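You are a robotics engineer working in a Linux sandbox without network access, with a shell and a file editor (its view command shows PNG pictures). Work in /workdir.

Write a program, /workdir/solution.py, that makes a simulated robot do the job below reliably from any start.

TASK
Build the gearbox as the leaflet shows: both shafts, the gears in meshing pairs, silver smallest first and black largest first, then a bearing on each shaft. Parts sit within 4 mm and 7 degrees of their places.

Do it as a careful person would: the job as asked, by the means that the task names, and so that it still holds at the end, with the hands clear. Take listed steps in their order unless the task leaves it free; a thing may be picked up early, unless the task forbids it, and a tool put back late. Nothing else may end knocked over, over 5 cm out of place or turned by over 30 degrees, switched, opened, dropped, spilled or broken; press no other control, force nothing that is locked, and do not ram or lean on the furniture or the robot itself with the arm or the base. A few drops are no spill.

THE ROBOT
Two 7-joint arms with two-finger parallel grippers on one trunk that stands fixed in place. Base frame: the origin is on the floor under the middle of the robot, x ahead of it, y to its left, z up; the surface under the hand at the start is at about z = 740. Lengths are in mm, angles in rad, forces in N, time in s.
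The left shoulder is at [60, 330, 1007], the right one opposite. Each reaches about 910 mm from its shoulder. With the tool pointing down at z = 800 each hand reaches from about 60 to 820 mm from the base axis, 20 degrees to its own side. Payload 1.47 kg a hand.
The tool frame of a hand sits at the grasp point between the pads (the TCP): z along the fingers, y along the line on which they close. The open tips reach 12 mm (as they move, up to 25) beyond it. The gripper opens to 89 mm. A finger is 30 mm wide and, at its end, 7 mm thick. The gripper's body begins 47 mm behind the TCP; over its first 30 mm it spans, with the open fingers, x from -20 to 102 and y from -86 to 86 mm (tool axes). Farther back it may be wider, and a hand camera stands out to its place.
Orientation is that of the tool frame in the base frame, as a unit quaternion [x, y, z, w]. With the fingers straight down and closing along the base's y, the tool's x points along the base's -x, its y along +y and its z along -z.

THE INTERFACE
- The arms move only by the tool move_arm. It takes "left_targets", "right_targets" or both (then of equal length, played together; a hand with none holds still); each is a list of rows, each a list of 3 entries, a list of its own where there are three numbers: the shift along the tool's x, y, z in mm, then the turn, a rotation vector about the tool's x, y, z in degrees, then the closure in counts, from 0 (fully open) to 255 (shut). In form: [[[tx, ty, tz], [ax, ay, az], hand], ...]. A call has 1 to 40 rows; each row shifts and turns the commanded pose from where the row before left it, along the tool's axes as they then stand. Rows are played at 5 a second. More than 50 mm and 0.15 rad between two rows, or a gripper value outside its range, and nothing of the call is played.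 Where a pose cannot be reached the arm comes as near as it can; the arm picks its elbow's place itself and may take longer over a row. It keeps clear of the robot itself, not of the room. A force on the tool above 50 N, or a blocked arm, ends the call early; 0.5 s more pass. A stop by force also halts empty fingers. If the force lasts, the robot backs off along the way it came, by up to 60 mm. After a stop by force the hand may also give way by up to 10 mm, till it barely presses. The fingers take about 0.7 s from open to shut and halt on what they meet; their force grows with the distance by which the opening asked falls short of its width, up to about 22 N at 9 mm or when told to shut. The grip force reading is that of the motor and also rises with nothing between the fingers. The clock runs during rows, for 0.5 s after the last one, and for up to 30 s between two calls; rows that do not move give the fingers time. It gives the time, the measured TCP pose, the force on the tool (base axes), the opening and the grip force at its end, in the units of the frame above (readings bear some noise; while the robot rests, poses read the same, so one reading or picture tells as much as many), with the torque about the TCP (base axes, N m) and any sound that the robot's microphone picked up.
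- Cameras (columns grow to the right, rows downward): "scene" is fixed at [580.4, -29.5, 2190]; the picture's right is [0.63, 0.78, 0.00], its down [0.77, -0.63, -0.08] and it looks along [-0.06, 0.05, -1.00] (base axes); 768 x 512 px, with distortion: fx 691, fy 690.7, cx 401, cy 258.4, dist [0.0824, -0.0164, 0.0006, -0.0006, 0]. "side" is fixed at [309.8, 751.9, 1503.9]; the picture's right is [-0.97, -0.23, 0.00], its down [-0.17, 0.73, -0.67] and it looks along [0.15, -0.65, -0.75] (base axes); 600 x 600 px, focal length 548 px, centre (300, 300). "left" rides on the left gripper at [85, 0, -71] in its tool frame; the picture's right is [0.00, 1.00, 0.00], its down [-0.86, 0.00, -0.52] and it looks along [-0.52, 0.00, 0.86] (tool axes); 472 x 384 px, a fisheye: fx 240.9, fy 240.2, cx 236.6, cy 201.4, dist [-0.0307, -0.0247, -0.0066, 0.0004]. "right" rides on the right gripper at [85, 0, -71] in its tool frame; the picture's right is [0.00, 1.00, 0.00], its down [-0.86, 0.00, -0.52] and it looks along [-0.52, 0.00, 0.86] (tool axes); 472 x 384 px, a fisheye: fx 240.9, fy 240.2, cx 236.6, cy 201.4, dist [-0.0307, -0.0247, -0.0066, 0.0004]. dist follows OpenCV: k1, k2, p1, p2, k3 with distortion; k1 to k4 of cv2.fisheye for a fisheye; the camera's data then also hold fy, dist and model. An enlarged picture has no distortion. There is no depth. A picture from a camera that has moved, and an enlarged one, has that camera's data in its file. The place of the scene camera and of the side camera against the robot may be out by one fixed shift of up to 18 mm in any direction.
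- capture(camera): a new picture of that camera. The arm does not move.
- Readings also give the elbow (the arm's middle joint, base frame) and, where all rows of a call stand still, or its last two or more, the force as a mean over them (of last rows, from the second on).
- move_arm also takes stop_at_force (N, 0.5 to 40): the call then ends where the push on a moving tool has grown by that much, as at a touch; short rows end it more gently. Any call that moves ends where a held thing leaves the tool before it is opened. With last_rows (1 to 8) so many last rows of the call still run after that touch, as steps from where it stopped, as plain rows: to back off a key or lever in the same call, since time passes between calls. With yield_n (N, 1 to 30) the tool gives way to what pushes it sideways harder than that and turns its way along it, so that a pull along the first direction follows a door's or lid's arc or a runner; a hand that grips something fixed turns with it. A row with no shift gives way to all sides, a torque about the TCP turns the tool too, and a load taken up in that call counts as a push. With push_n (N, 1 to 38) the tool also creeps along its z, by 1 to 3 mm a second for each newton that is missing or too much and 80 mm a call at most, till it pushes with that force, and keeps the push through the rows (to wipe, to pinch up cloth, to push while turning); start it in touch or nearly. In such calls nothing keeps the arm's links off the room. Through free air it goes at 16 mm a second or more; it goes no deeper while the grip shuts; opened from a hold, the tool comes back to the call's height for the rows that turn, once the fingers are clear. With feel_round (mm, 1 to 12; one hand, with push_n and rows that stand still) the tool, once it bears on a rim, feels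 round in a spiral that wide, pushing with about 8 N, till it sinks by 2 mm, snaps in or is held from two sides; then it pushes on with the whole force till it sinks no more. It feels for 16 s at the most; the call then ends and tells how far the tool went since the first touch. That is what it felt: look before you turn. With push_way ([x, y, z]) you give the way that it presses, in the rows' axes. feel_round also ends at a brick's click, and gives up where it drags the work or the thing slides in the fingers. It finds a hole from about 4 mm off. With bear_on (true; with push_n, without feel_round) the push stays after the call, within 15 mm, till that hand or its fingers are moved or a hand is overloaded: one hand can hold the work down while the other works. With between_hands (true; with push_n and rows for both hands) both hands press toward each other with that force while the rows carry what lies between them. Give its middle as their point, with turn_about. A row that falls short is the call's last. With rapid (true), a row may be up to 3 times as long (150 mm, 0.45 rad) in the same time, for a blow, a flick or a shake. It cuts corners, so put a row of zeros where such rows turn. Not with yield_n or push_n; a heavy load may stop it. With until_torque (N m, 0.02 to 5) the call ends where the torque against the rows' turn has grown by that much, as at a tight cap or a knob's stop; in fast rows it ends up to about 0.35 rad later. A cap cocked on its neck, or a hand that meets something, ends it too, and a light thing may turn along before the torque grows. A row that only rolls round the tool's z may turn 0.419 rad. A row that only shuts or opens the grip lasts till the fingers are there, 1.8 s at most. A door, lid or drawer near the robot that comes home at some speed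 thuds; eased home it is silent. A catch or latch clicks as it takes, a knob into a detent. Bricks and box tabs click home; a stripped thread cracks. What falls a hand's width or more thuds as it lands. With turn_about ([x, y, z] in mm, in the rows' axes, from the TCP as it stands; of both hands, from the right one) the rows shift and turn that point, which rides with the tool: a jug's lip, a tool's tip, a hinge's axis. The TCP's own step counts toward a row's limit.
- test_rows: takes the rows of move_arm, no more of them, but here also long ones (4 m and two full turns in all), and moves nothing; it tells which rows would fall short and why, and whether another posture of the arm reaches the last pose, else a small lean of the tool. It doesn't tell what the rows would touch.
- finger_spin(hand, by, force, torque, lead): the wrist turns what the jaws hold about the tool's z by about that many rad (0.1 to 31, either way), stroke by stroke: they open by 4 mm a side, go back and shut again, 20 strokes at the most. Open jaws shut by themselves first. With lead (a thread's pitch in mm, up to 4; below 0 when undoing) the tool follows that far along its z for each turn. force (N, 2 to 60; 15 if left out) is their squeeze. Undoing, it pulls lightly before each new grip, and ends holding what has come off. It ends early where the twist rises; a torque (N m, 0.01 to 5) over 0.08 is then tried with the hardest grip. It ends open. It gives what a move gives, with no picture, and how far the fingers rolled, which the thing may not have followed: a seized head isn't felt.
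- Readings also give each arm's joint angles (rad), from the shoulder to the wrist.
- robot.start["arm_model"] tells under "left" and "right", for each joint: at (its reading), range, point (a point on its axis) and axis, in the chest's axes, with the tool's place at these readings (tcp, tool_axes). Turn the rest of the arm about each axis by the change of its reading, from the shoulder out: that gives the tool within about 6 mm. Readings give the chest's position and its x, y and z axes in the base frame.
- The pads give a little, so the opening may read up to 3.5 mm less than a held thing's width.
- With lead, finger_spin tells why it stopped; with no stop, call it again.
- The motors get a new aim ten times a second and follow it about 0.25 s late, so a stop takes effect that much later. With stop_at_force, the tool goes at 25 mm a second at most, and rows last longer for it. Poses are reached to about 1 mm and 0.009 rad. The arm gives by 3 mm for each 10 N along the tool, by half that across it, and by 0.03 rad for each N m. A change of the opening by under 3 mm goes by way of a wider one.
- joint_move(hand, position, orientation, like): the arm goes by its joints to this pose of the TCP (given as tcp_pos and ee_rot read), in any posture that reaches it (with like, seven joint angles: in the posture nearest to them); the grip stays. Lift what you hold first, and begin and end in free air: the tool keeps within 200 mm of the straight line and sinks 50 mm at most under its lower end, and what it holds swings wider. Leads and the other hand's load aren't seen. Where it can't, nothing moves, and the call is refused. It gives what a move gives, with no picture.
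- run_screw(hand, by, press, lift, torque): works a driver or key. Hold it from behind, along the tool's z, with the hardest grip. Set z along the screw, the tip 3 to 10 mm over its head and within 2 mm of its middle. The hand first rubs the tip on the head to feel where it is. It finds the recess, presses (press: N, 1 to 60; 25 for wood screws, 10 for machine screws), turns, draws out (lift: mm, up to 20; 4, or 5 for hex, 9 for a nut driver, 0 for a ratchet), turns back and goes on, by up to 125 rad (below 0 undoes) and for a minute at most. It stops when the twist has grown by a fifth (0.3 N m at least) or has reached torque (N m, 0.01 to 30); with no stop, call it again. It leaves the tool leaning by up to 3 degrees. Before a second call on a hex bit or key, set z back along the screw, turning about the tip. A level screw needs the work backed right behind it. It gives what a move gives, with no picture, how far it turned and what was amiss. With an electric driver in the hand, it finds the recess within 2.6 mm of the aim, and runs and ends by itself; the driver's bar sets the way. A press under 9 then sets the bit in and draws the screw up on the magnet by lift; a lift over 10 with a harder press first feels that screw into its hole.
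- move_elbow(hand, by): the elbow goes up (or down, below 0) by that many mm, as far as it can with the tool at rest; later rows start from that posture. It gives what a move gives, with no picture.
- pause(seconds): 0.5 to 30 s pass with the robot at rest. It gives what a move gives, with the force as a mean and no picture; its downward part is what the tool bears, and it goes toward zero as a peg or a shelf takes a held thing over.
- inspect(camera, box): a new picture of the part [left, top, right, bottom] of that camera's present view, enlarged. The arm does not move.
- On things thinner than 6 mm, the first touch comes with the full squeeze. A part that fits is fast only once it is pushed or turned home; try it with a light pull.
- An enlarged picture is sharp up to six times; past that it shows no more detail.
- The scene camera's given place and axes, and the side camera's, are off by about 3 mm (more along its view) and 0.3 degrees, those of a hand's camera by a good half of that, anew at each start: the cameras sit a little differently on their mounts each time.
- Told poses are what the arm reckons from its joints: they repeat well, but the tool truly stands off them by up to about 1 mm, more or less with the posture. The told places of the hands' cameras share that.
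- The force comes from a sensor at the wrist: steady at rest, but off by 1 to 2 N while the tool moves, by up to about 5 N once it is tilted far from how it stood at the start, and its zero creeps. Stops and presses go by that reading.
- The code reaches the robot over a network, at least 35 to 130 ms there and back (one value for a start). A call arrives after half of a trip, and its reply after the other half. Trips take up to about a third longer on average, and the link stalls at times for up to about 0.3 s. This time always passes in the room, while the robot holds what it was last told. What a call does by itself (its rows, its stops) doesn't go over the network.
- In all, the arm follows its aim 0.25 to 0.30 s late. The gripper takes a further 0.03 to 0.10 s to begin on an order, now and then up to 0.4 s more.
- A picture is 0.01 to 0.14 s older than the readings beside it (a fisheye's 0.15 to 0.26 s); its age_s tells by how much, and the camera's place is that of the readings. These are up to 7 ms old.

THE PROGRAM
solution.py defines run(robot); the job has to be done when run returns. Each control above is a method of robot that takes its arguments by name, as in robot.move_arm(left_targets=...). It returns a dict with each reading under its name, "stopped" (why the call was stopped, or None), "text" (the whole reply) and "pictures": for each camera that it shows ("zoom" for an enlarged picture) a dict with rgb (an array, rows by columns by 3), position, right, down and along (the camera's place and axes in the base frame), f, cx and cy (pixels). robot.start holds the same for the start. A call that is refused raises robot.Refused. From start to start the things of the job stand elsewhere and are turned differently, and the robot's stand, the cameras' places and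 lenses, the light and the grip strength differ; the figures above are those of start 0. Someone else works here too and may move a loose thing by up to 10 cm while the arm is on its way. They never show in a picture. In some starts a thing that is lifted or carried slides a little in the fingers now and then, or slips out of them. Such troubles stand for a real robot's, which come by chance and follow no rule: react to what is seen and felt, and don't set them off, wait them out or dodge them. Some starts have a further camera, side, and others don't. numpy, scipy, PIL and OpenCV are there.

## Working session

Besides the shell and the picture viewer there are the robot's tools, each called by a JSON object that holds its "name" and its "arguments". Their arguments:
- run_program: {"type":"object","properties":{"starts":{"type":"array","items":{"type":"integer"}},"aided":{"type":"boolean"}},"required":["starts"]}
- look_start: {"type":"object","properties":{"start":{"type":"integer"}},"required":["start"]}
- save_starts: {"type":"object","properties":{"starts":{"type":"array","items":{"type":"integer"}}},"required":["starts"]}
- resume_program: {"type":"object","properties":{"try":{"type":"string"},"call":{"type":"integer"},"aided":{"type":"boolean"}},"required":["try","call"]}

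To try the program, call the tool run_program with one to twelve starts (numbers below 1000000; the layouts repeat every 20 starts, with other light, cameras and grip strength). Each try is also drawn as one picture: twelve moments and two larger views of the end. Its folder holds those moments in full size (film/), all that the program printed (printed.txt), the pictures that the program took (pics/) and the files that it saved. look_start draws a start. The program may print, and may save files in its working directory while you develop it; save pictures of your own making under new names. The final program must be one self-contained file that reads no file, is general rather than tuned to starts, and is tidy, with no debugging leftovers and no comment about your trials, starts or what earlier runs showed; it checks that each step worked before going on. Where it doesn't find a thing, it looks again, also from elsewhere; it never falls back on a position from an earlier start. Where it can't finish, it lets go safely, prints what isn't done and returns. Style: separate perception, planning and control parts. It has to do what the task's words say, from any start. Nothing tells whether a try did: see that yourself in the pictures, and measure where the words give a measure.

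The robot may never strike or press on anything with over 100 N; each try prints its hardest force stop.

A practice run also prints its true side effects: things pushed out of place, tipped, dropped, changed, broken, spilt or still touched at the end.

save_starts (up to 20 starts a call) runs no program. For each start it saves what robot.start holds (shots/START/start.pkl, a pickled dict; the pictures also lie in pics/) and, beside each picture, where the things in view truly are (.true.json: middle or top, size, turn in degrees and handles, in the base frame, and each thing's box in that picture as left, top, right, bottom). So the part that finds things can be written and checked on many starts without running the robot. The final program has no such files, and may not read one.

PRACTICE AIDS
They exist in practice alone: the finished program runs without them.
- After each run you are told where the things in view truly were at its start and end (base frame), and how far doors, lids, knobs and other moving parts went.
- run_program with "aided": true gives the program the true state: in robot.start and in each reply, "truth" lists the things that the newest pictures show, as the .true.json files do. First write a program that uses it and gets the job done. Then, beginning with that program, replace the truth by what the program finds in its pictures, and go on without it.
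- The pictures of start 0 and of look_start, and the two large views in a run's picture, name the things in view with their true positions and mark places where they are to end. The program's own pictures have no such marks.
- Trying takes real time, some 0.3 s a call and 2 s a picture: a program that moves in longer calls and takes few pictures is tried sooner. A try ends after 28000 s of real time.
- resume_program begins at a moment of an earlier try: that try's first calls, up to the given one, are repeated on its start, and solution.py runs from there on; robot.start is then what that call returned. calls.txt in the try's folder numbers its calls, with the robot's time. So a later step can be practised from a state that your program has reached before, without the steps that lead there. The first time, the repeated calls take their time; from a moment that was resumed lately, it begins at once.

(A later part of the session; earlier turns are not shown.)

```bash
cd /workdir; wc -l src/*; cat src/a_geometry.py src/b_view.py
```

```text
  256 src/a_geometry.py
  173 src/b_view.py
  106 src/c_case.py
  277 src/d_parts.py
  340 src/e_plan.py
  193 src/f_arm.py
  374 src/g_job.py
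 1719 total
"""Builds the gearbox: two shafts, four meshing pairs of gears and two bearings.

Lengths are in mm, angles in rad, and places in the robot's base frame.
The file has four parts: the things, perception, planning and control.
"""
from dataclasses import dataclass, field, replace

import cv2
import numpy as np
from scipy.ndimage import maximum_filter
from scipy.spatial.transform import Rotation

# =============================================================================
# The things
# =============================================================================

UP = np.array([0.0, 0.0, 1.0])
TABLE_Z = 740.0
BOARD_Z = 749.0
HOLDER_Z = 771.0
SEAT_Z = 776.0
RIM_Z = 796.0
STACK_BASE = 779.0
STACK_TOP = 864.0
SEAT_SPACING = 40.0
SHAFT_FOOT = 20.0
SHAFT_CHAMFER = 3.0
COLLAR_THICKNESS = 3.0
COLLAR_RADIUS = 10.0
LEAFLET_HALF_WIDTH = 210.0
LEAFLET_TOP = (151.0, 262.0)


def unit(vector):
    return vector / np.linalg.norm(vector, axis=-1, keepdims=True)


def wrap(angle):
    return (angle + np.pi) % (2 * np.pi) - np.pi


def turn(rotation_vector):
    return cv2.Rodrigues(np.asarray(rotation_vector, float))[0]


def yawed(angle):
    return turn([0.0, 0.0, angle])


def heading(angle):
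    angle = np.asarray(angle, float)
    return np.stack([np.cos(angle), np.sin(angle), np.zeros_like(angle)], -1)


def bearing_of(vector):
    return float(np.arctan2(vector[1], vector[0]))


def at_height(point, z):
    return np.array([point[0], point[1], z], float)


def flat_distance(a, b):
    return float(np.hypot(a[0] - b[0], a[1] - b[1]))


@dataclass
class Pose:
    """A place and the three axes of a thing, as the columns of a matrix."""
    place: np.ndarray
    axes: np.ndarray = field(default_factory=lambda: np.eye(3))

    def apply(self, points):
        return np.asarray(points, float) @ self.axes.T + self.place

    def local(self, points):
        return (np.asarray(points, float) - self.place) @ self.axes

    def __mul__(self, other):
        return Pose(self.apply(other.place), self.axes @ other.axes)

    def inverse(self):
        return Pose(-self.place @ self.axes, self.axes.T)

    def moved(self, shift, rotation=(0.0, 0.0, 0.0)):
        return Pose(self.place + shift, turn(rotation) @ self.axes)

    def swung(self, pivot, rotation):
        return Pose(pivot + turn(rotation) @ (self.place - pivot), turn(rotation) @ self.axes)

    @property
    def axis(self):
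        return self.axes[:, 2]

    @property
    def tilt(self):
        return float(np.arccos(min(1.0, abs(self.axes[2, 2]))))

    @property
    def yaw(self):
        return bearing_of(self.axes[:, 0])


def rotation_vector(axes):
    return Rotation.from_matrix(axes).as_rotvec()


def mismatch(one, other):
    """How far two poses are apart, a turn counting as the shift that it gives 80 mm away."""
    return max(np.linalg.norm(one.place - other.place), 80.0 * np.linalg.norm(rotation_vector(one.axes.T @ other.axes)))


def rotation_between(start, end):
    """The shortest rotation, as a vector, that takes one direction to another."""
    across = np.cross(start, end)
    return across * np.arctan2(np.linalg.norm(across), start @ end) / (np.linalg.norm(across) + 1e-12)


def grid(xs, ys, z, spacing):
    """Points that fill a level rectangle and its mirror image in y."""
    axes = [np.linspace(low, high, int(np.ceil((high - low) / spacing)) + 1) for low, high in (xs, ys)]
    points = np.array([(x, y, z) for x in axes[0] for y in axes[1]])
    return np.vstack([points, points[points[:, 1] != 0.0] * [1.0, -1.0, 1.0]])


def circle(radius, z, centre=(0.0, 0.0), start=0.0, end=2 * np.pi, spacing=1.2):
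    """Edge samples along a circle: rows of a point and the edge's direction there."""
    count = max(8, int(radius * (end - start) / spacing))
    angles = start + (end - start) * (np.arange(count) + 0.5) / count
    return np.hstack([heading(angles) * radius + [centre[0], centre[1], z], heading(angles + np.pi / 2)])


def line(start, end, spacing=2.0):
    start, end = np.array(start, float), np.array(end, float)
    count = max(2, int(np.linalg.norm(end - start) / spacing))
    points = start + np.outer((np.arange(count) + 0.5) / count, end - start)
    return np.hstack([points, np.tile(unit(end - start), (count, 1))])


@dataclass(frozen=True)
class Part:
    """A round part with its axis along z, gripped at radius. Its outline lists radius and z from bottom to top."""
    name: str
    black: bool
    radius: float
    outline: tuple

    @property
    def top(self):
        return self.outline[-1][1]

    @property
    def ends(self):
        return np.outer([self.outline[0][1], self.top], UP)

    @property
    def middle(self):
        return self.ends.mean(0)

    @property
    def width(self):
        return 2 * max(radius for radius, _ in self.outline)

    @property
    def extent(self):
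        return max(self.radius, self.top - self.middle[2])

    def depth(self, axis):
        """How far below its origin it reaches when its axis points this way."""
        return max(radius * np.hypot(axis[0], axis[1]) - z * axis[2] for radius, z in self.outline)


@dataclass(frozen=True)
class Wheel(Part):
    """A gear or a bearing, about its middle; x runs through a tooth. The circles are the edges of its face."""
    circles: tuple
    teeth: int = 0
    most_slide = 9.0

    def edges(self, pose, eye, spacing=1.2):
        return np.vstack([circle(radius, z, spacing=spacing) for radius, z in self.circles])

    def resting_axis(self, axis):
        return UP


@dataclass(frozen=True)
class Shaft(Part):
    """A shaft, about the underside of its collar; z points to its top."""
    most_slide = 48.0

    def radius_at(self, z):
        radii, heights = np.transpose(self.outline)
        return np.interp(z, heights + 1e-6 * np.arange(len(heights)), radii, left=0.0, right=0.0)

    def edges(self, pose, eye, spacing=1.2):
        """The edges that show from the point eye. Where the shaft stands low, its foot is in a socket."""
        eye, socketed = pose.local(eye), pose.tilt < 0.3 and pose.place[2] < SEAT_Z + SHAFT_FOOT / 2
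        near, distance = bearing_of(eye), np.hypot(eye[0], eye[1])
        outline = [corner for corner in self.outline if corner[1] >= 0.0 or not socketed]
        edges = [circle(radius, z, spacing=spacing) for radius, z in outline if z != self.top - SHAFT_CHAMFER]
        for (radius, low), (upper_radius, high) in zip(outline, outline[1:]):
            if radius == upper_radius and high - low > 10.0:
                aside = np.arccos(min(1.0, radius / distance))
                for outward in radius * heading([near - aside, near + aside]):
                    edges.append(line(outward + low * UP, outward + high * UP, 3.0 * spacing))
        edges = np.vstack(edges)
        rays = edges[:, None, :3] + unit(eye - edges[:, None, :3]) * np.arange(1.0, 80.0, 1.5)[:, None]
        return edges[np.all(np.hypot(rays[..., 0], rays[..., 1]) > self.radius_at(rays[..., 2]) - 0.1, axis=1)]

    def resting_axis(self, axis):
        """The nearer one of the ways in which it rests: upright in a socket, or lying on its collar and its top."""
        return UP if axis[2] > 0.7 else unit(unit(axis * [1.0, 1.0, 0.0]) - 0.047 * UP)


def gear(name, black, teeth, bore, hub):
    """A gear of module 2, whose pitch radius in mm equals its number of teeth."""
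    root, crest = teeth - 2.5, teeth + 0.8
    circles = [(bore, 6.0), (bore + 1.0, 7.0), (hub, 7.0)]
    circles += [(root - 0.1, 5.0)] * (root > hub + 1.0) + [(root - 2.5, 5.0)] * (root > hub + 5.0)
    return Wheel(name, black, teeth + 2.0, ((hub, -7.0), (crest, -5.0), (crest, 5.0), (hub, 7.0)), tuple(circles), teeth)


SIZES = ("smallest", "small", "large", "largest")
SILVER_GEARS = [gear(f"{size} silver gear", False, teeth, 6.2, 10.15) for size, teeth in zip(SIZES, (13, 16, 19, 22))]
BLACK_GEARS = [gear(f"{size} black gear", True, teeth, 7.67, 11.7) for size, teeth in zip(SIZES, (18, 21, 24, 27))]
BEARING = Wheel("ball bearing", False, 16.0, ((15.7, -5.0), (15.7, 5.0)),
                ((6.2, 4.2), (6.93, 5.0), (8.58, 5.0), (13.3, 5.0), (15.62, 5.0)))
FOOT = ((4.8, -SHAFT_FOOT), (6.0, 1.5 - SHAFT_FOOT), (6.0, 0.0), (COLLAR_RADIUS, 0.0), (COLLAR_RADIUS, COLLAR_THICKNESS))
SHAFTS = [Shaft("main shaft", False, 6.0, (*FOOT, (6.0, 3.0), (6.0, 85.0), (4.2, 88.0))),
          Shaft("lay shaft", True, 6.0, (*FOOT, (7.5, 3.0), (7.5, 57.5), (6.0, 59.0), (6.0, 75.0), (4.2, 78.0)))]


@dataclass(frozen=True)
class Step:
    """A part and its place: on the main seat (0) or the lay seat (1), at height z."""
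    kind: object
    seat: int
    z: float

    def __str__(self):
        return f"{self.kind.name} on the {('main', 'lay')[self.seat]} seat"

    def place_in(self, case):
        return case.apply([self.seat * SEAT_SPACING, 0.0, self.z - SEAT_Z])


def leaflet_steps():
    steps, base = [Step(shaft, seat, SEAT_Z) for seat, shaft in enumerate(SHAFTS)], STACK_BASE
    for pair in [*zip(SILVER_GEARS, reversed(BLACK_GEARS)), (BEARING, BEARING)]:
        steps += [Step(wheel, seat, base + wheel.top) for seat, wheel in enumerate(pair)]
        base += 2 * pair[0].top
    return steps


STEPS = leaflet_steps()


# =============================================================================
# Perception
# =============================================================================

class View:
    """A picture with its camera. `mount` corrects the camera's told pose."""

    def __init__(self, picture, mount=None):
        self.picture = picture
        told = Pose(np.array(picture["position"], float),
                    np.column_stack([picture["right"], picture["down"], picture["along"]]))
        self.camera = told * mount if mount else told
        self.rgb = picture["rgb"].astype(np.float32)
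        self.tones = np.log(self.rgb + 25.0)
        self.light = cv2.GaussianBlur((self.rgb / 255.0) ** 2.2, (0, 0), 0.7)
        self.size = np.array(self.rgb.shape[1::-1])
        self.focal = np.array([picture["f"], picture.get("fy", picture["f"])])
        self.centre = np.array([picture["cx"], picture["cy"]]) - 0.5
        self.fields = {}

    def project(self, points, camera=None):
        x, y, z = np.moveaxis((camera or self.camera).local(points), -1, 0)
        model, k = self.picture.get("model"), self.picture.get("dist")
        if model == "fisheye":
            radius = np.hypot(x, y) + 1e-9
            angle = np.minimum(np.arctan2(radius, z), 1.4)
            scale = angle * np.polyval([k[3], k[2], k[1], k[0], 1.0], angle ** 2) / radius
            x, y = x * scale, y * scale
        else:
            x, y = x / np.maximum(z, 1e-3), y / np.maximum(z, 1e-3)
            if k is not None:
                square = np.minimum(x * x + y * y, 1.5)
                scale = np.polyval([k[4], k[1], k[0], 1.0], square)
                x, y = (x * scale + 2 * k[2] * x * y + k[3] * (square + 2 * x * x),
                        y * scale + 2 * k[3] * x * y + k[2] * (square + 2 * y * y))
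        return np.stack([x, y], -1) * self.focal + self.centre

    def inside(self, pixels, margin=2.0):
        return np.all((pixels >= margin) & (pixels <= self.size - 1 - margin), axis=-1)

    def scale_at(self, point):
        """Pixels to the mm, across the line of sight."""
        across = unit(np.cross(point - self.camera.place, self.camera.axes[:, 1]))
        return float(np.linalg.norm(self.project(point + across) - self.project(point)))

    def slide(self, point, z):
        """The point at height z that is seen in the same direction."""
        ray = point - self.camera.place
        return self.camera.place + ray * (z - self.camera.place[2]) / ray[2]

    def edge_field(self, blur):
        blur = max(0.75, round(blur * 4) / 4)
        if blur not in self.fields:
            self.fields[blur] = edge_field(self.tones, blur)
        return self.fields[blur]


def gradients(tones, blur):
    smooth = cv2.GaussianBlur(tones, (0, 0), blur)
    return [cv2.Sobel(smooth, cv2.CV_32F, dx, 1 - dx, scale=blur / 8) for dx in (1, 0)]


def edge_field(tones, blur):
    """Twice the direction of the gradient, as a complex number: of length 1 on a clear edge, else near 0."""
    right, down = gradients(tones, blur)
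    energy = (right ** 2 + down ** 2).sum(-1)
    return ((right + 1j * down) ** 2).sum(-1) / (energy + 4.0 * np.median(energy[::4, ::4]) + 3e-4)


def sample(image, pixels):
    """The image's values at an array of pixel positions of any shape."""
    flat = pixels.reshape(-1, 2).astype(np.float32)
    padded = np.resize(flat, (-(-len(flat) // 1024), 1024, 2))
    values = cv2.remap(image, padded, None, cv2.INTER_LINEAR, borderMode=cv2.BORDER_REPLICATE)
    return values.reshape((-1,) + image.shape[2:])[:len(flat)].reshape(pixels.shape[:-1] + image.shape[2:])


def project_edges(view, edges, pose):
    """The pixels of edge samples, and the normals of the edges in the picture."""
    pixels = view.project(pose.apply(edges[:, :3]))
    along = unit(view.project(pose.apply(edges[:, :3] + 0.05 * edges[:, 3:])) - pixels + 1e-9)
    return pixels, along[:, ::-1] * [-1.0, 1.0]


def match_edges(view, edges, poses, blur, span=0.0):
    """Slides the edge samples, at each pose, up to span mm about in the picture.

    Returns for each pose how well they then lie on the picture's edges (1 at best), and the shifted pose.
    """
    scale = view.scale_at(poses[0].place)
    field = np.pad(view.edge_field(blur * scale), 1)
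    stride = max(1, int(1.3 * blur * scale))
    steps = stride * np.arange(-round(span * scale / stride), round(span * scale / stride) + 1)
    shifts = np.stack(np.meshgrid(steps, steps), -1).reshape(-1, 2)
    results = []
    for pose in poses:
        pixels, normals = project_edges(view, edges, pose)
        cells = np.clip(np.rint(pixels).astype(int) + 1 + shifts[:, None], 0, view.size + 1)
        scores = (field[cells[..., 1], cells[..., 0]] @ (normals @ [1, -1j]) ** 2).real / len(edges)
        results.append((float(scores.max()), shifts[scores.argmax()], pose))
    across = np.linalg.pinv((view.project(poses[0].place + np.eye(3)) - view.project(poses[0].place)).T)
    return [(score, Pose(pose.place + across @ shift, pose.axes)) for score, shift, pose in results]


def best_of(results):
    return max(results, key=lambda result: result[0])


def nearest_edges(view, pixels, normals, reach):
    """For each pixel, how far along its normal the best edge lies, and a weight for it."""
    steps = np.arange(-reach - 1.0, reach + 1.01, 0.5)
    profile = sample(view.light, pixels[:, None] + steps[:, None] * normals[:, None])
    level = profile.mean((1, 2)) + 0.01
    slope = np.linalg.norm(profile[:, 2:] - profile[:, :-2], axis=-1) / level[:, None]
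    left, middle, right = slope[:, :-2], slope[:, 1:-1], slope[:, 2:]
    steps = steps[2:-2]
    peaks = np.where((middle >= left) & (middle > right), middle / (middle + 0.5), 0.0)
    rows = np.arange(len(pixels))
    best = np.argmax(peaks * np.exp(-0.7 * (steps / reach) ** 2), axis=1)
    left, middle, right = left[rows, best], middle[rows, best], right[rows, best]
    between = np.clip(0.5 * (left - right) / np.minimum(left - 2 * middle + right, -1e-6), -0.5, 0.5)
    weights = np.clip(peaks[rows, best] * 4.0 - 0.3, 0.0, 1.0) * view.inside(pixels, reach + 2)
    return steps[best] + 0.5 * between, weights


def fit_edges(sights, state, spread, reaches):
    """Finds the parameters that lay the edge samples on the pictures' edges.

    sights: pairs of a view and its edge samples. state(parameters, view) gives the thing's pose and
    the camera's. spread: how far each parameter may plausibly be from zero. reaches: how far, in
    pixels, the edges are sought in each round. Returns the parameters and the share of samples that fit.
    """
    spread = np.asarray(spread, float)
    values = np.zeros(len(spread))

    def pixels_at(parameters):
        parts = []
        for view, edges in sights:
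            pose, camera = state(parameters, view)
            parts.append(view.project(pose.apply(edges[:, :3]), camera))
        return np.vstack(parts)

    share = 0.0
    for reach in reaches:
        pixels, normals, offsets, weights = pixels_at(values), [], [], []
        for (view, edges), own in zip(sights, np.split(pixels, np.cumsum([len(e) for _, e in sights]))):
            normals.append(project_edges(view, edges, state(values, view)[0])[1])
            offset, weight = nearest_edges(view, own, normals[-1], reach)
            offsets.append(offset)
            weights.append(weight)
        normals, offsets, weights = np.vstack(normals), np.hstack(offsets), np.hstack(weights)
        jacobian = np.column_stack([np.sum((pixels_at(values + step) - pixels) * normals, 1) / 1e-3
                                    for step in np.diag(spread * 1e-3)])
        step, trust = np.zeros(len(spread)), weights
        for _ in range(5):
            step = np.linalg.solve((jacobian.T * trust) @ jacobian + 3.0 * np.eye(len(spread)),
                                   (jacobian.T * trust) @ offsets - 3.0 * values / spread)
            misses = offsets - jacobian @ step
            trust = weights / (1.0 + (misses / (0.25 * reach)) ** 2) ** 2
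        values = values + step * spread
        share = float(np.mean(weights * (np.abs(misses) < 0.8)))
    return values, share


def refine(sights, pose, spread, reaches=(4, 3, 2, 2, 1.5), frame=np.eye(3)):
    """Fits a pose; spread gives the freedom of its shift along, and its turn about, the frame's axes."""
    def state(values, view):
        return pose.moved(frame @ values[:3], frame @ values[3:]), None

    values, share = fit_edges(sights, state, np.maximum(spread, 1e-6), reaches)
    return state(values, None)[0], share
```

```bash
cd /workdir; cat src/d_parts.py
```

```text
@dataclass(eq=False)
class Sighting:
    """A part where it was seen. Its kind is None if that isn't known; score runs from 0 to 1."""
    kind: object
    pose: Pose
    score: float
    close_up: bool = False

    @property
    def middle(self):
        return self.pose.apply(self.kind.middle) if self.kind else self.pose.place

    def coincides(self, other):
        return flat_distance(self.middle, other.middle) < 16.0


def sights_of(view, kind, pose):
    return [(view, kind.edges(pose, view.camera.place))]


def facing(view, pose):
    """The pose of a round part, rolled so that its x is on the camera's side."""
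    return Pose(pose.place, pose.axes @ yawed(bearing_of(pose.local(view.camera.place))))


def tooth_pattern(view, wheel, pose):
    """How clearly the gear's number of teeth shows (0 to 1), and the pose turned so that x meets a tooth.

    The flat crest of each tooth has the colour of the gear's face, whatever lies behind it.
    """
    angles = np.linspace(0.0, 2 * np.pi, 16 * wheel.teeth, endpoint=False)

    def ring(radius, z):
        return sample(view.tones, view.project(pose.apply(radius * heading(angles) + z * UP)))

    root, hub = wheel.teeth - 2.5, wheel.outline[0][0]
    face = ring(root - 1.2, 5.0) if root > hub + 3.0 else ring(hub - 1.5, 7.0)
    unlike = np.mean([np.abs(ring(root + out, 5.0) - face).mean(-1) for out in (0.8, 1.4, 2.0)], axis=0)
    likeness = np.exp(-unlike / (np.median(unlike) + 0.02))
    wave = np.mean((likeness - likeness.mean()) * np.exp(1j * wheel.teeth * angles)) / (likeness.std() + 0.02)
    return min(1.0, 1.6 * abs(wave)), Pose(pose.place, pose.axes @ yawed(np.angle(wave) / wheel.teeth))


def seal_redness(view, pose):
    """How clearly a bearing's red seal shows against its steel races, from 0 to 1."""
    def redness(radius):
        tones = sample(view.tones, view.project(pose.apply(circle(radius, 5.0)[:, :3])))
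        return tones[:, 0] - tones[:, 1:].mean(-1)

    return float(np.clip(np.percentile(redness(11.0), 25) - np.median(redness(14.6)), 0.0, 0.25) / 0.25)


def shade_match(view, kind, points, divide):
    """1 if the grey level at the points is on the part's side of the divide between black and silver, else less."""
    excess = np.median(sample(view.rgb, view.project(points)).mean(-1)) - divide
    return 1.0 - 0.45 * np.clip((excess if kind.black else -excess) / 30.0, 0.0, 1.0)


def judge(view, kind, pose):
    score = max(0.0, match_edges(*sights_of(view, kind, pose)[0], [pose], 0.2)[0][0])
    if isinstance(kind, Shaft):
        score *= score * shade_match(view, kind, pose.apply(np.outer(np.arange(10.0, 70.0, 3.0), UP)), 90.0)
    elif kind is BEARING:
        score *= seal_redness(view, pose)
    else:
        clarity, pose = tooth_pattern(view, kind, pose)
        hub_face = pose.apply(circle(kind.outline[0][0] - 1.5, kind.top)[:, :3])
        score = np.sqrt(score * clarity) * shade_match(view, kind, hub_face, 110.0)
    return Sighting(kind, pose, float(score))


def match_part(view, kind, poses, blur, span):
    """Scores and shifted poses, the best first."""
    poses = [facing(view, pose) for pose in poses]
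    edges = kind.edges(poses[0], view.camera.place, max(2.0, 2.5 * blur))
    return sorted(match_edges(view, edges, poses, blur, span), key=lambda match: -match[0])


def recognise(view, guesses, span, freedom=(3.0, 3.0, 4.0, 0.15, 0.15, 0.15), frame=np.eye(3), tries=6):
    """The best fitting one of the guesses, which map kinds to poses that may be span mm off."""
    rough = [(score * 0.85 ** rank, kind, pose) for kind, poses in guesses.items()
             for rank, (score, pose) in enumerate(match_part(view, kind, poses, 0.45, span)[:tries])]
    sightings = []
    for _, kind, pose in sorted(rough, key=lambda match: -match[0])[:tries]:
        reaches = np.linspace(max(1.5, view.scale_at(pose.place)), 1.5, 5)
        sightings.append(judge(view, kind, refine(sights_of(view, kind, pose), pose, freedom, reaches, frame)[0]))
    return surest(sightings)


def surest(sightings):
    return max(sightings, key=lambda sighting: sighting.score)


def distinct(sightings):
    """The sightings without those that a surer one at the same place rules out."""
    ranked = sorted(sightings, key=lambda sighting: (sighting.kind is None, -sighting.score))
    return [sighting for index, sighting in enumerate(ranked) if not any(map(sighting.coincides, ranked[:index]))]


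def leans(tilt, count):
    return [tilt * heading(way) for way in np.linspace(0.0, 2 * np.pi, count, endpoint=False)]


def see_again(view, sighting, span):
    """A closer fit of a part that is thought to lie within span mm of where it was seen."""
    kind, pose = sighting.kind, sighting.pose
    swings = [pose.swung(sighting.middle, pose.axes @ lean) for lean in leans(min(0.18, 3.0 / kind.extent), 6)]
    return recognise(view, {kind: [pose] + swings}, span, tries=4)


def resting_poses(view, point, kind, floors):
    """The ways in which a part may rest on one of the floors, if its bore or collar is seen at point."""
    if isinstance(kind, Shaft):
        return [Pose(view.slide(point, HOLDER_Z + COLLAR_THICKNESS) - COLLAR_THICKNESS * UP)]
    rests = [(floor + kind.top, np.eye(3)) for floor in floors]
    rests += [(floors[0] + kind.top + 5.0, turn(lean)) for lean in leans(0.3, 8) + leans(0.55, 12)]
    return [Pose(view.slide(point, z + kind.top * axes[2, 2]) - kind.top * axes[:, 2], axes) for z, axes in rests]


def identify(view, point, kinds, floors, span):
    """Which of the kinds lies within span mm of the line of sight through point, and how."""
    first = recognise(view, {kind: resting_poses(view, point, kind, floors) for kind in kinds}, span)
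    return surest([first, see_again(view, first, 1.5)])


def home_in(view, kind, pose):
    """Fits a part from a rough pose, by ever smaller steps of its attitude and its distance."""
    for step in (4.0, 4.0, 2.0, 1.0):
        middle = pose.apply(kind.middle)
        swings = [pose.axes @ [x / kind.extent, y / max(kind.radius, 13.0), 0.0]
                  for x in (0.0, -step, step) for y in (0.0, -step, step)]
        poses = [pose.swung(middle, swing).moved(way * unit(middle - view.camera.place))
                 for swing in swings for way in (0.0, -2.0 * step, 2.0 * step)]
        pose = match_part(view, kind, poses, 0.3 + 0.15 * step, step)[0][1]
    return recognise(view, {kind: [pose]}, 1.0)


def hunt(view, kind, points, span):
    """A thorough search for a part that may have fallen in any attitude, its middle within span of one of the points."""
    tilts = (1.6, 1.1, 0.6) if isinstance(kind, Shaft) else (0.0, 0.3, 0.6, 0.9, 1.2, 1.5)
    attitudes = [turn(lean) for tilt in tilts for lean in leans(tilt, 1 + int(1.2 * kind.extent * np.sin(tilt)))]
    rough = []
    for point in points:
        poses = [Pose(point - axes @ kind.middle, axes) for axes in attitudes]
        rough += match_part(view, kind, poses, 1.1, span)[:3]
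    return [home_in(view, kind, pose) for _, pose in sorted(rough, key=lambda match: -match[0])[:10]]


def settled(view, sighting, floors):
    """The sighting made exact by what holds for a thing at rest: it lies flat or it leans, on a floor."""
    kind, pose = sighting.kind, sighting.pose
    sights, turning, rest = sights_of(view, kind, pose), [0.05, 0.05, 0.05], kind.resting_axis(pose.axis)
    if np.linalg.norm(rest - pose.axis) < (min(0.2, 3.0 / kind.radius) if rest is UP else 0.07):
        pose, turning = pose.swung(sighting.middle, rotation_between(pose.axis, rest)), [0.0, 0.0, 0.05]
        pose = refine(sights, pose, [2.0, 2.0, 4.0] + turning, (2, 1.5, 1.5))[0]
    heights = np.array(floors) + kind.depth(pose.axis)
    if isinstance(kind, Shaft) and rest is UP:
        heights = np.array([HOLDER_Z, SEAT_Z])
    z = heights[np.argmin(np.abs(heights - pose.place[2]))]
    if abs(z - pose.place[2]) < 3.5:
        pose = refine(sights, Pose(view.slide(pose.place, z), pose.axes), [2.0, 2.0, 0.0] + turning, (2, 1.5))[0]
    return replace(sighting, pose=pose)


def tooth_phase(view, sighting):
    """A gear's pose with x exactly on a tooth, from the outlines of the teeth's crests in a close-up."""
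    teeth, crests = sighting.kind.teeth, []
    for tooth in np.linspace(0.0, 2 * np.pi, teeth, endpoint=False):
        for side in (-1, 1):
            ends = np.array([[teeth - 2.1, 0.58 * side, 5.0], [teeth + 0.1, 0.38 * side, 5.0]]) @ yawed(tooth).T
            crests.append(line(*ends, 0.5))
    poses = [sighting.pose * Pose(np.zeros(3), yawed(phase / teeth)) for phase in np.radians(np.arange(0, 360, 10))]
    return best_of(match_edges(view, np.vstack(crests), poses, 0.15))[1]


def see_held(view, tool, kind, held):
    """The part between the fingers, which may have slid down or swung from the pose held in the tool."""
    expected, pads = tool * held, tool.apply([0.0, 0.0, 14.0])

    def search(swings, freedom):
        poses = [expected.moved(-slide * UP).swung(pads, swing * tool.axes[:, 1])
                 for swing in swings for slide in np.arange(-3.0, kind.most_slide, 3.0)]
        return recognise(view, {kind: poses}, 3.0, [2.0, 1.5, 3.0, 0.005, freedom, 0.0], tool.axes)

    straight = search([0.0, -0.02, 0.02], 0.01) if isinstance(kind, Shaft) else search([0.0], 0.0)
    swung = search(np.outer([0.05, 0.09, 0.14, 0.22, 0.32, 0.45], [-1.0, 1.0]).ravel(), 0.05)
    if swung.score > 1.25 * straight.score + 0.05:
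        return swung
    ray, offset = unit(straight.pose.place - view.camera.place), straight.pose.place - expected.place
    trust = ray / np.array([0.5, 0.5, kind.most_slide / 3.0]) ** 2
    along = -(trust @ offset) / (trust @ ray + (1.0 if isinstance(kind, Shaft) else 0.16))
    return replace(straight, pose=straight.pose.moved(along * ray))


def see_fitted(view, step, case):
    """The step's part on its seat's axis, at whatever height it has stopped."""
    rises = np.arange(0.0, 22.0 if isinstance(step.kind, Shaft) else STACK_TOP + 10.0 - step.z, 2.5)
    poses = [Pose(step.place_in(case) + rise * UP) for rise in rises]
    return recognise(view, {step.kind: poses}, 1.0, [0.5, 0.5, 3.0, 0.02, 0.02, 0.0])


def clutter(chart):
    """How densely edges of several directions lie about each cell of a map."""
    field = edge_field(chart.tones, 0.7 / chart.step)
    clear = field / (np.abs(field) + 1e-6) * chart.rough()
    straight = np.hypot(chart.ring_mean(clear.real.copy(), 0, 13), chart.ring_mean(clear.imag.copy(), 0, 13))
    return chart.ring_mean(np.abs(clear), 0, 13) - straight


def find_spots(chart, count):
    """Small lone things on a map: for each its point, its view, how well it is ringed as a bore is, and its score."""
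    field, offsets = edge_field(chart.tones, 0.7 / chart.step), chart.offsets(15.0)
    radii = np.abs(offsets) + 1e-6
    kernel = (offsets / radii) ** 2 / radii * ((radii > 4.5) & (radii < 14.5))
    kernel /= np.abs(kernel).sum()
    ringed = chart.filtered(field.real.copy(), kernel.real) + chart.filtered(field.imag.copy(), kernel.imag)
    busy = clutter(chart)
    score = np.maximum(ringed, 0.0) + busy - 1.5 * chart.ring_mean(busy, 40, 50)
    return [(chart.points[cell].astype(float), chart.view_at(cell), float(ringed[cell]), float(score[cell]))
            for cell in chart.peaks(score, 14.0, count, 0.3)]


def find_changes(before, now, count):
    """Where something has turned up between two maps from the same camera: the points and their scores."""
    change = cv2.GaussianBlur(now.tones - before.tones, (0, 0), 1.5 / now.step)
    for source in np.unique(now.source):
        change[now.source == source] -= np.median(change[now.source == source], axis=0)
    changed = np.clip(np.linalg.norm(change, axis=-1) / 0.2 - 0.5, 0.0, 1.0)
    score = now.ring_mean(changed * now.ring_mean(now.rough(), 0, 3), 0, 14)
    return [(now.points[cell].astype(float), float(score[cell])) for cell in now.peaks(score, 35.0, count, 0.08)]


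def find_leaflet(view, low, high):
    """The middle of the standing leaflet's foot, with x the way that it leans; None if it isn't seen."""
    chart = Map([view], low, high, TABLE_Z, 3.0)
    field, offsets, feet = edge_field(chart.tones, 1.0), chart.offsets(LEAFLET_HALF_WIDTH + 60.0), []
    for yaw in np.radians(np.arange(-80, 81, 1.5)):
        turned = offsets * np.exp(1j * yaw)
        foot = (np.abs(turned.imag) < 3.0) * np.sign(LEAFLET_HALF_WIDTH - np.abs(turned.real))
        score = chart.filtered(-(field * np.exp(2j * yaw)).real.astype(np.float32), foot / np.abs(foot).sum())
        feet += [(score[cell], Pose(chart.points[cell].astype(float), yawed(yaw))) for cell in chart.peaks(score, 30, 2, 0.15)]
    corners = [(x, side * LEAFLET_HALF_WIDTH, z) for x, z, side in
               ((0.0, 0.0, -1), (0.0, 0.0, 1), (*LEAFLET_TOP, 1), (*LEAFLET_TOP, -1))]
    outline = np.vstack([line(corners[index - 1], corners[index], 8.0) for index in range(4)])
    matches = []
    for _, foot in sorted(feet, key=lambda found: -found[0])[:30]:
        matches += match_edges(view, outline, [foot.moved(y * foot.axes[:, 1]) for y in (0, -50, 50)], 2.5, 25.0)
    if not matches or best_of(matches)[0] < 0.3:
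        return None
    pose = best_of(matches)[1]
    return Pose(view.slide(pose.place, TABLE_Z), pose.axes)


def open_ground(view, centre, radius, floor, part=None):
    """A function that tells how much of the ground under some points shows edges other than the part's.

    What lies beyond a long straight edge, as seen from the part, may be a ledge and counts as well.
    """
    chart = Map([view], centre - radius, centre + radius, floor, 0.7)
    rough = np.where(chart.source >= 0, chart.rough(), 0.3).astype(np.float32)

    def cells(points):
        return ((points[..., :2] - chart.points[0, 0, :2]) / chart.step)[..., ::-1]

    if part:
        rims = np.vstack([circle(radius + 2.5, z)[:, :3] for radius, z in part.kind.outline])
        outline = np.array([view.slide(point, floor) for point in part.pose.apply(rims)])
        cv2.fillConvexPoly(rough, cv2.convexHull(np.rint(cells(outline)).astype(np.int32)), 0.0)
        lines = cv2.HoughLines((rough > 0.6).astype(np.uint8), 1.0, np.pi / 180, int(55.0 / chart.step))
        for distance, angle in [] if lines is None else lines[:4, 0]:
            normal = heading(angle)[:2]
            beyond = (cells(chart.points) @ normal - distance) * np.sign(distance - cells(part.middle) @ normal) > 0.0
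            rough[beyond] = np.maximum(rough[beyond], 0.6)
    rough = cv2.GaussianBlur(rough, (0, 0), 2.0)
    return lambda points: float(sample(rough, cells(points)).mean())
```

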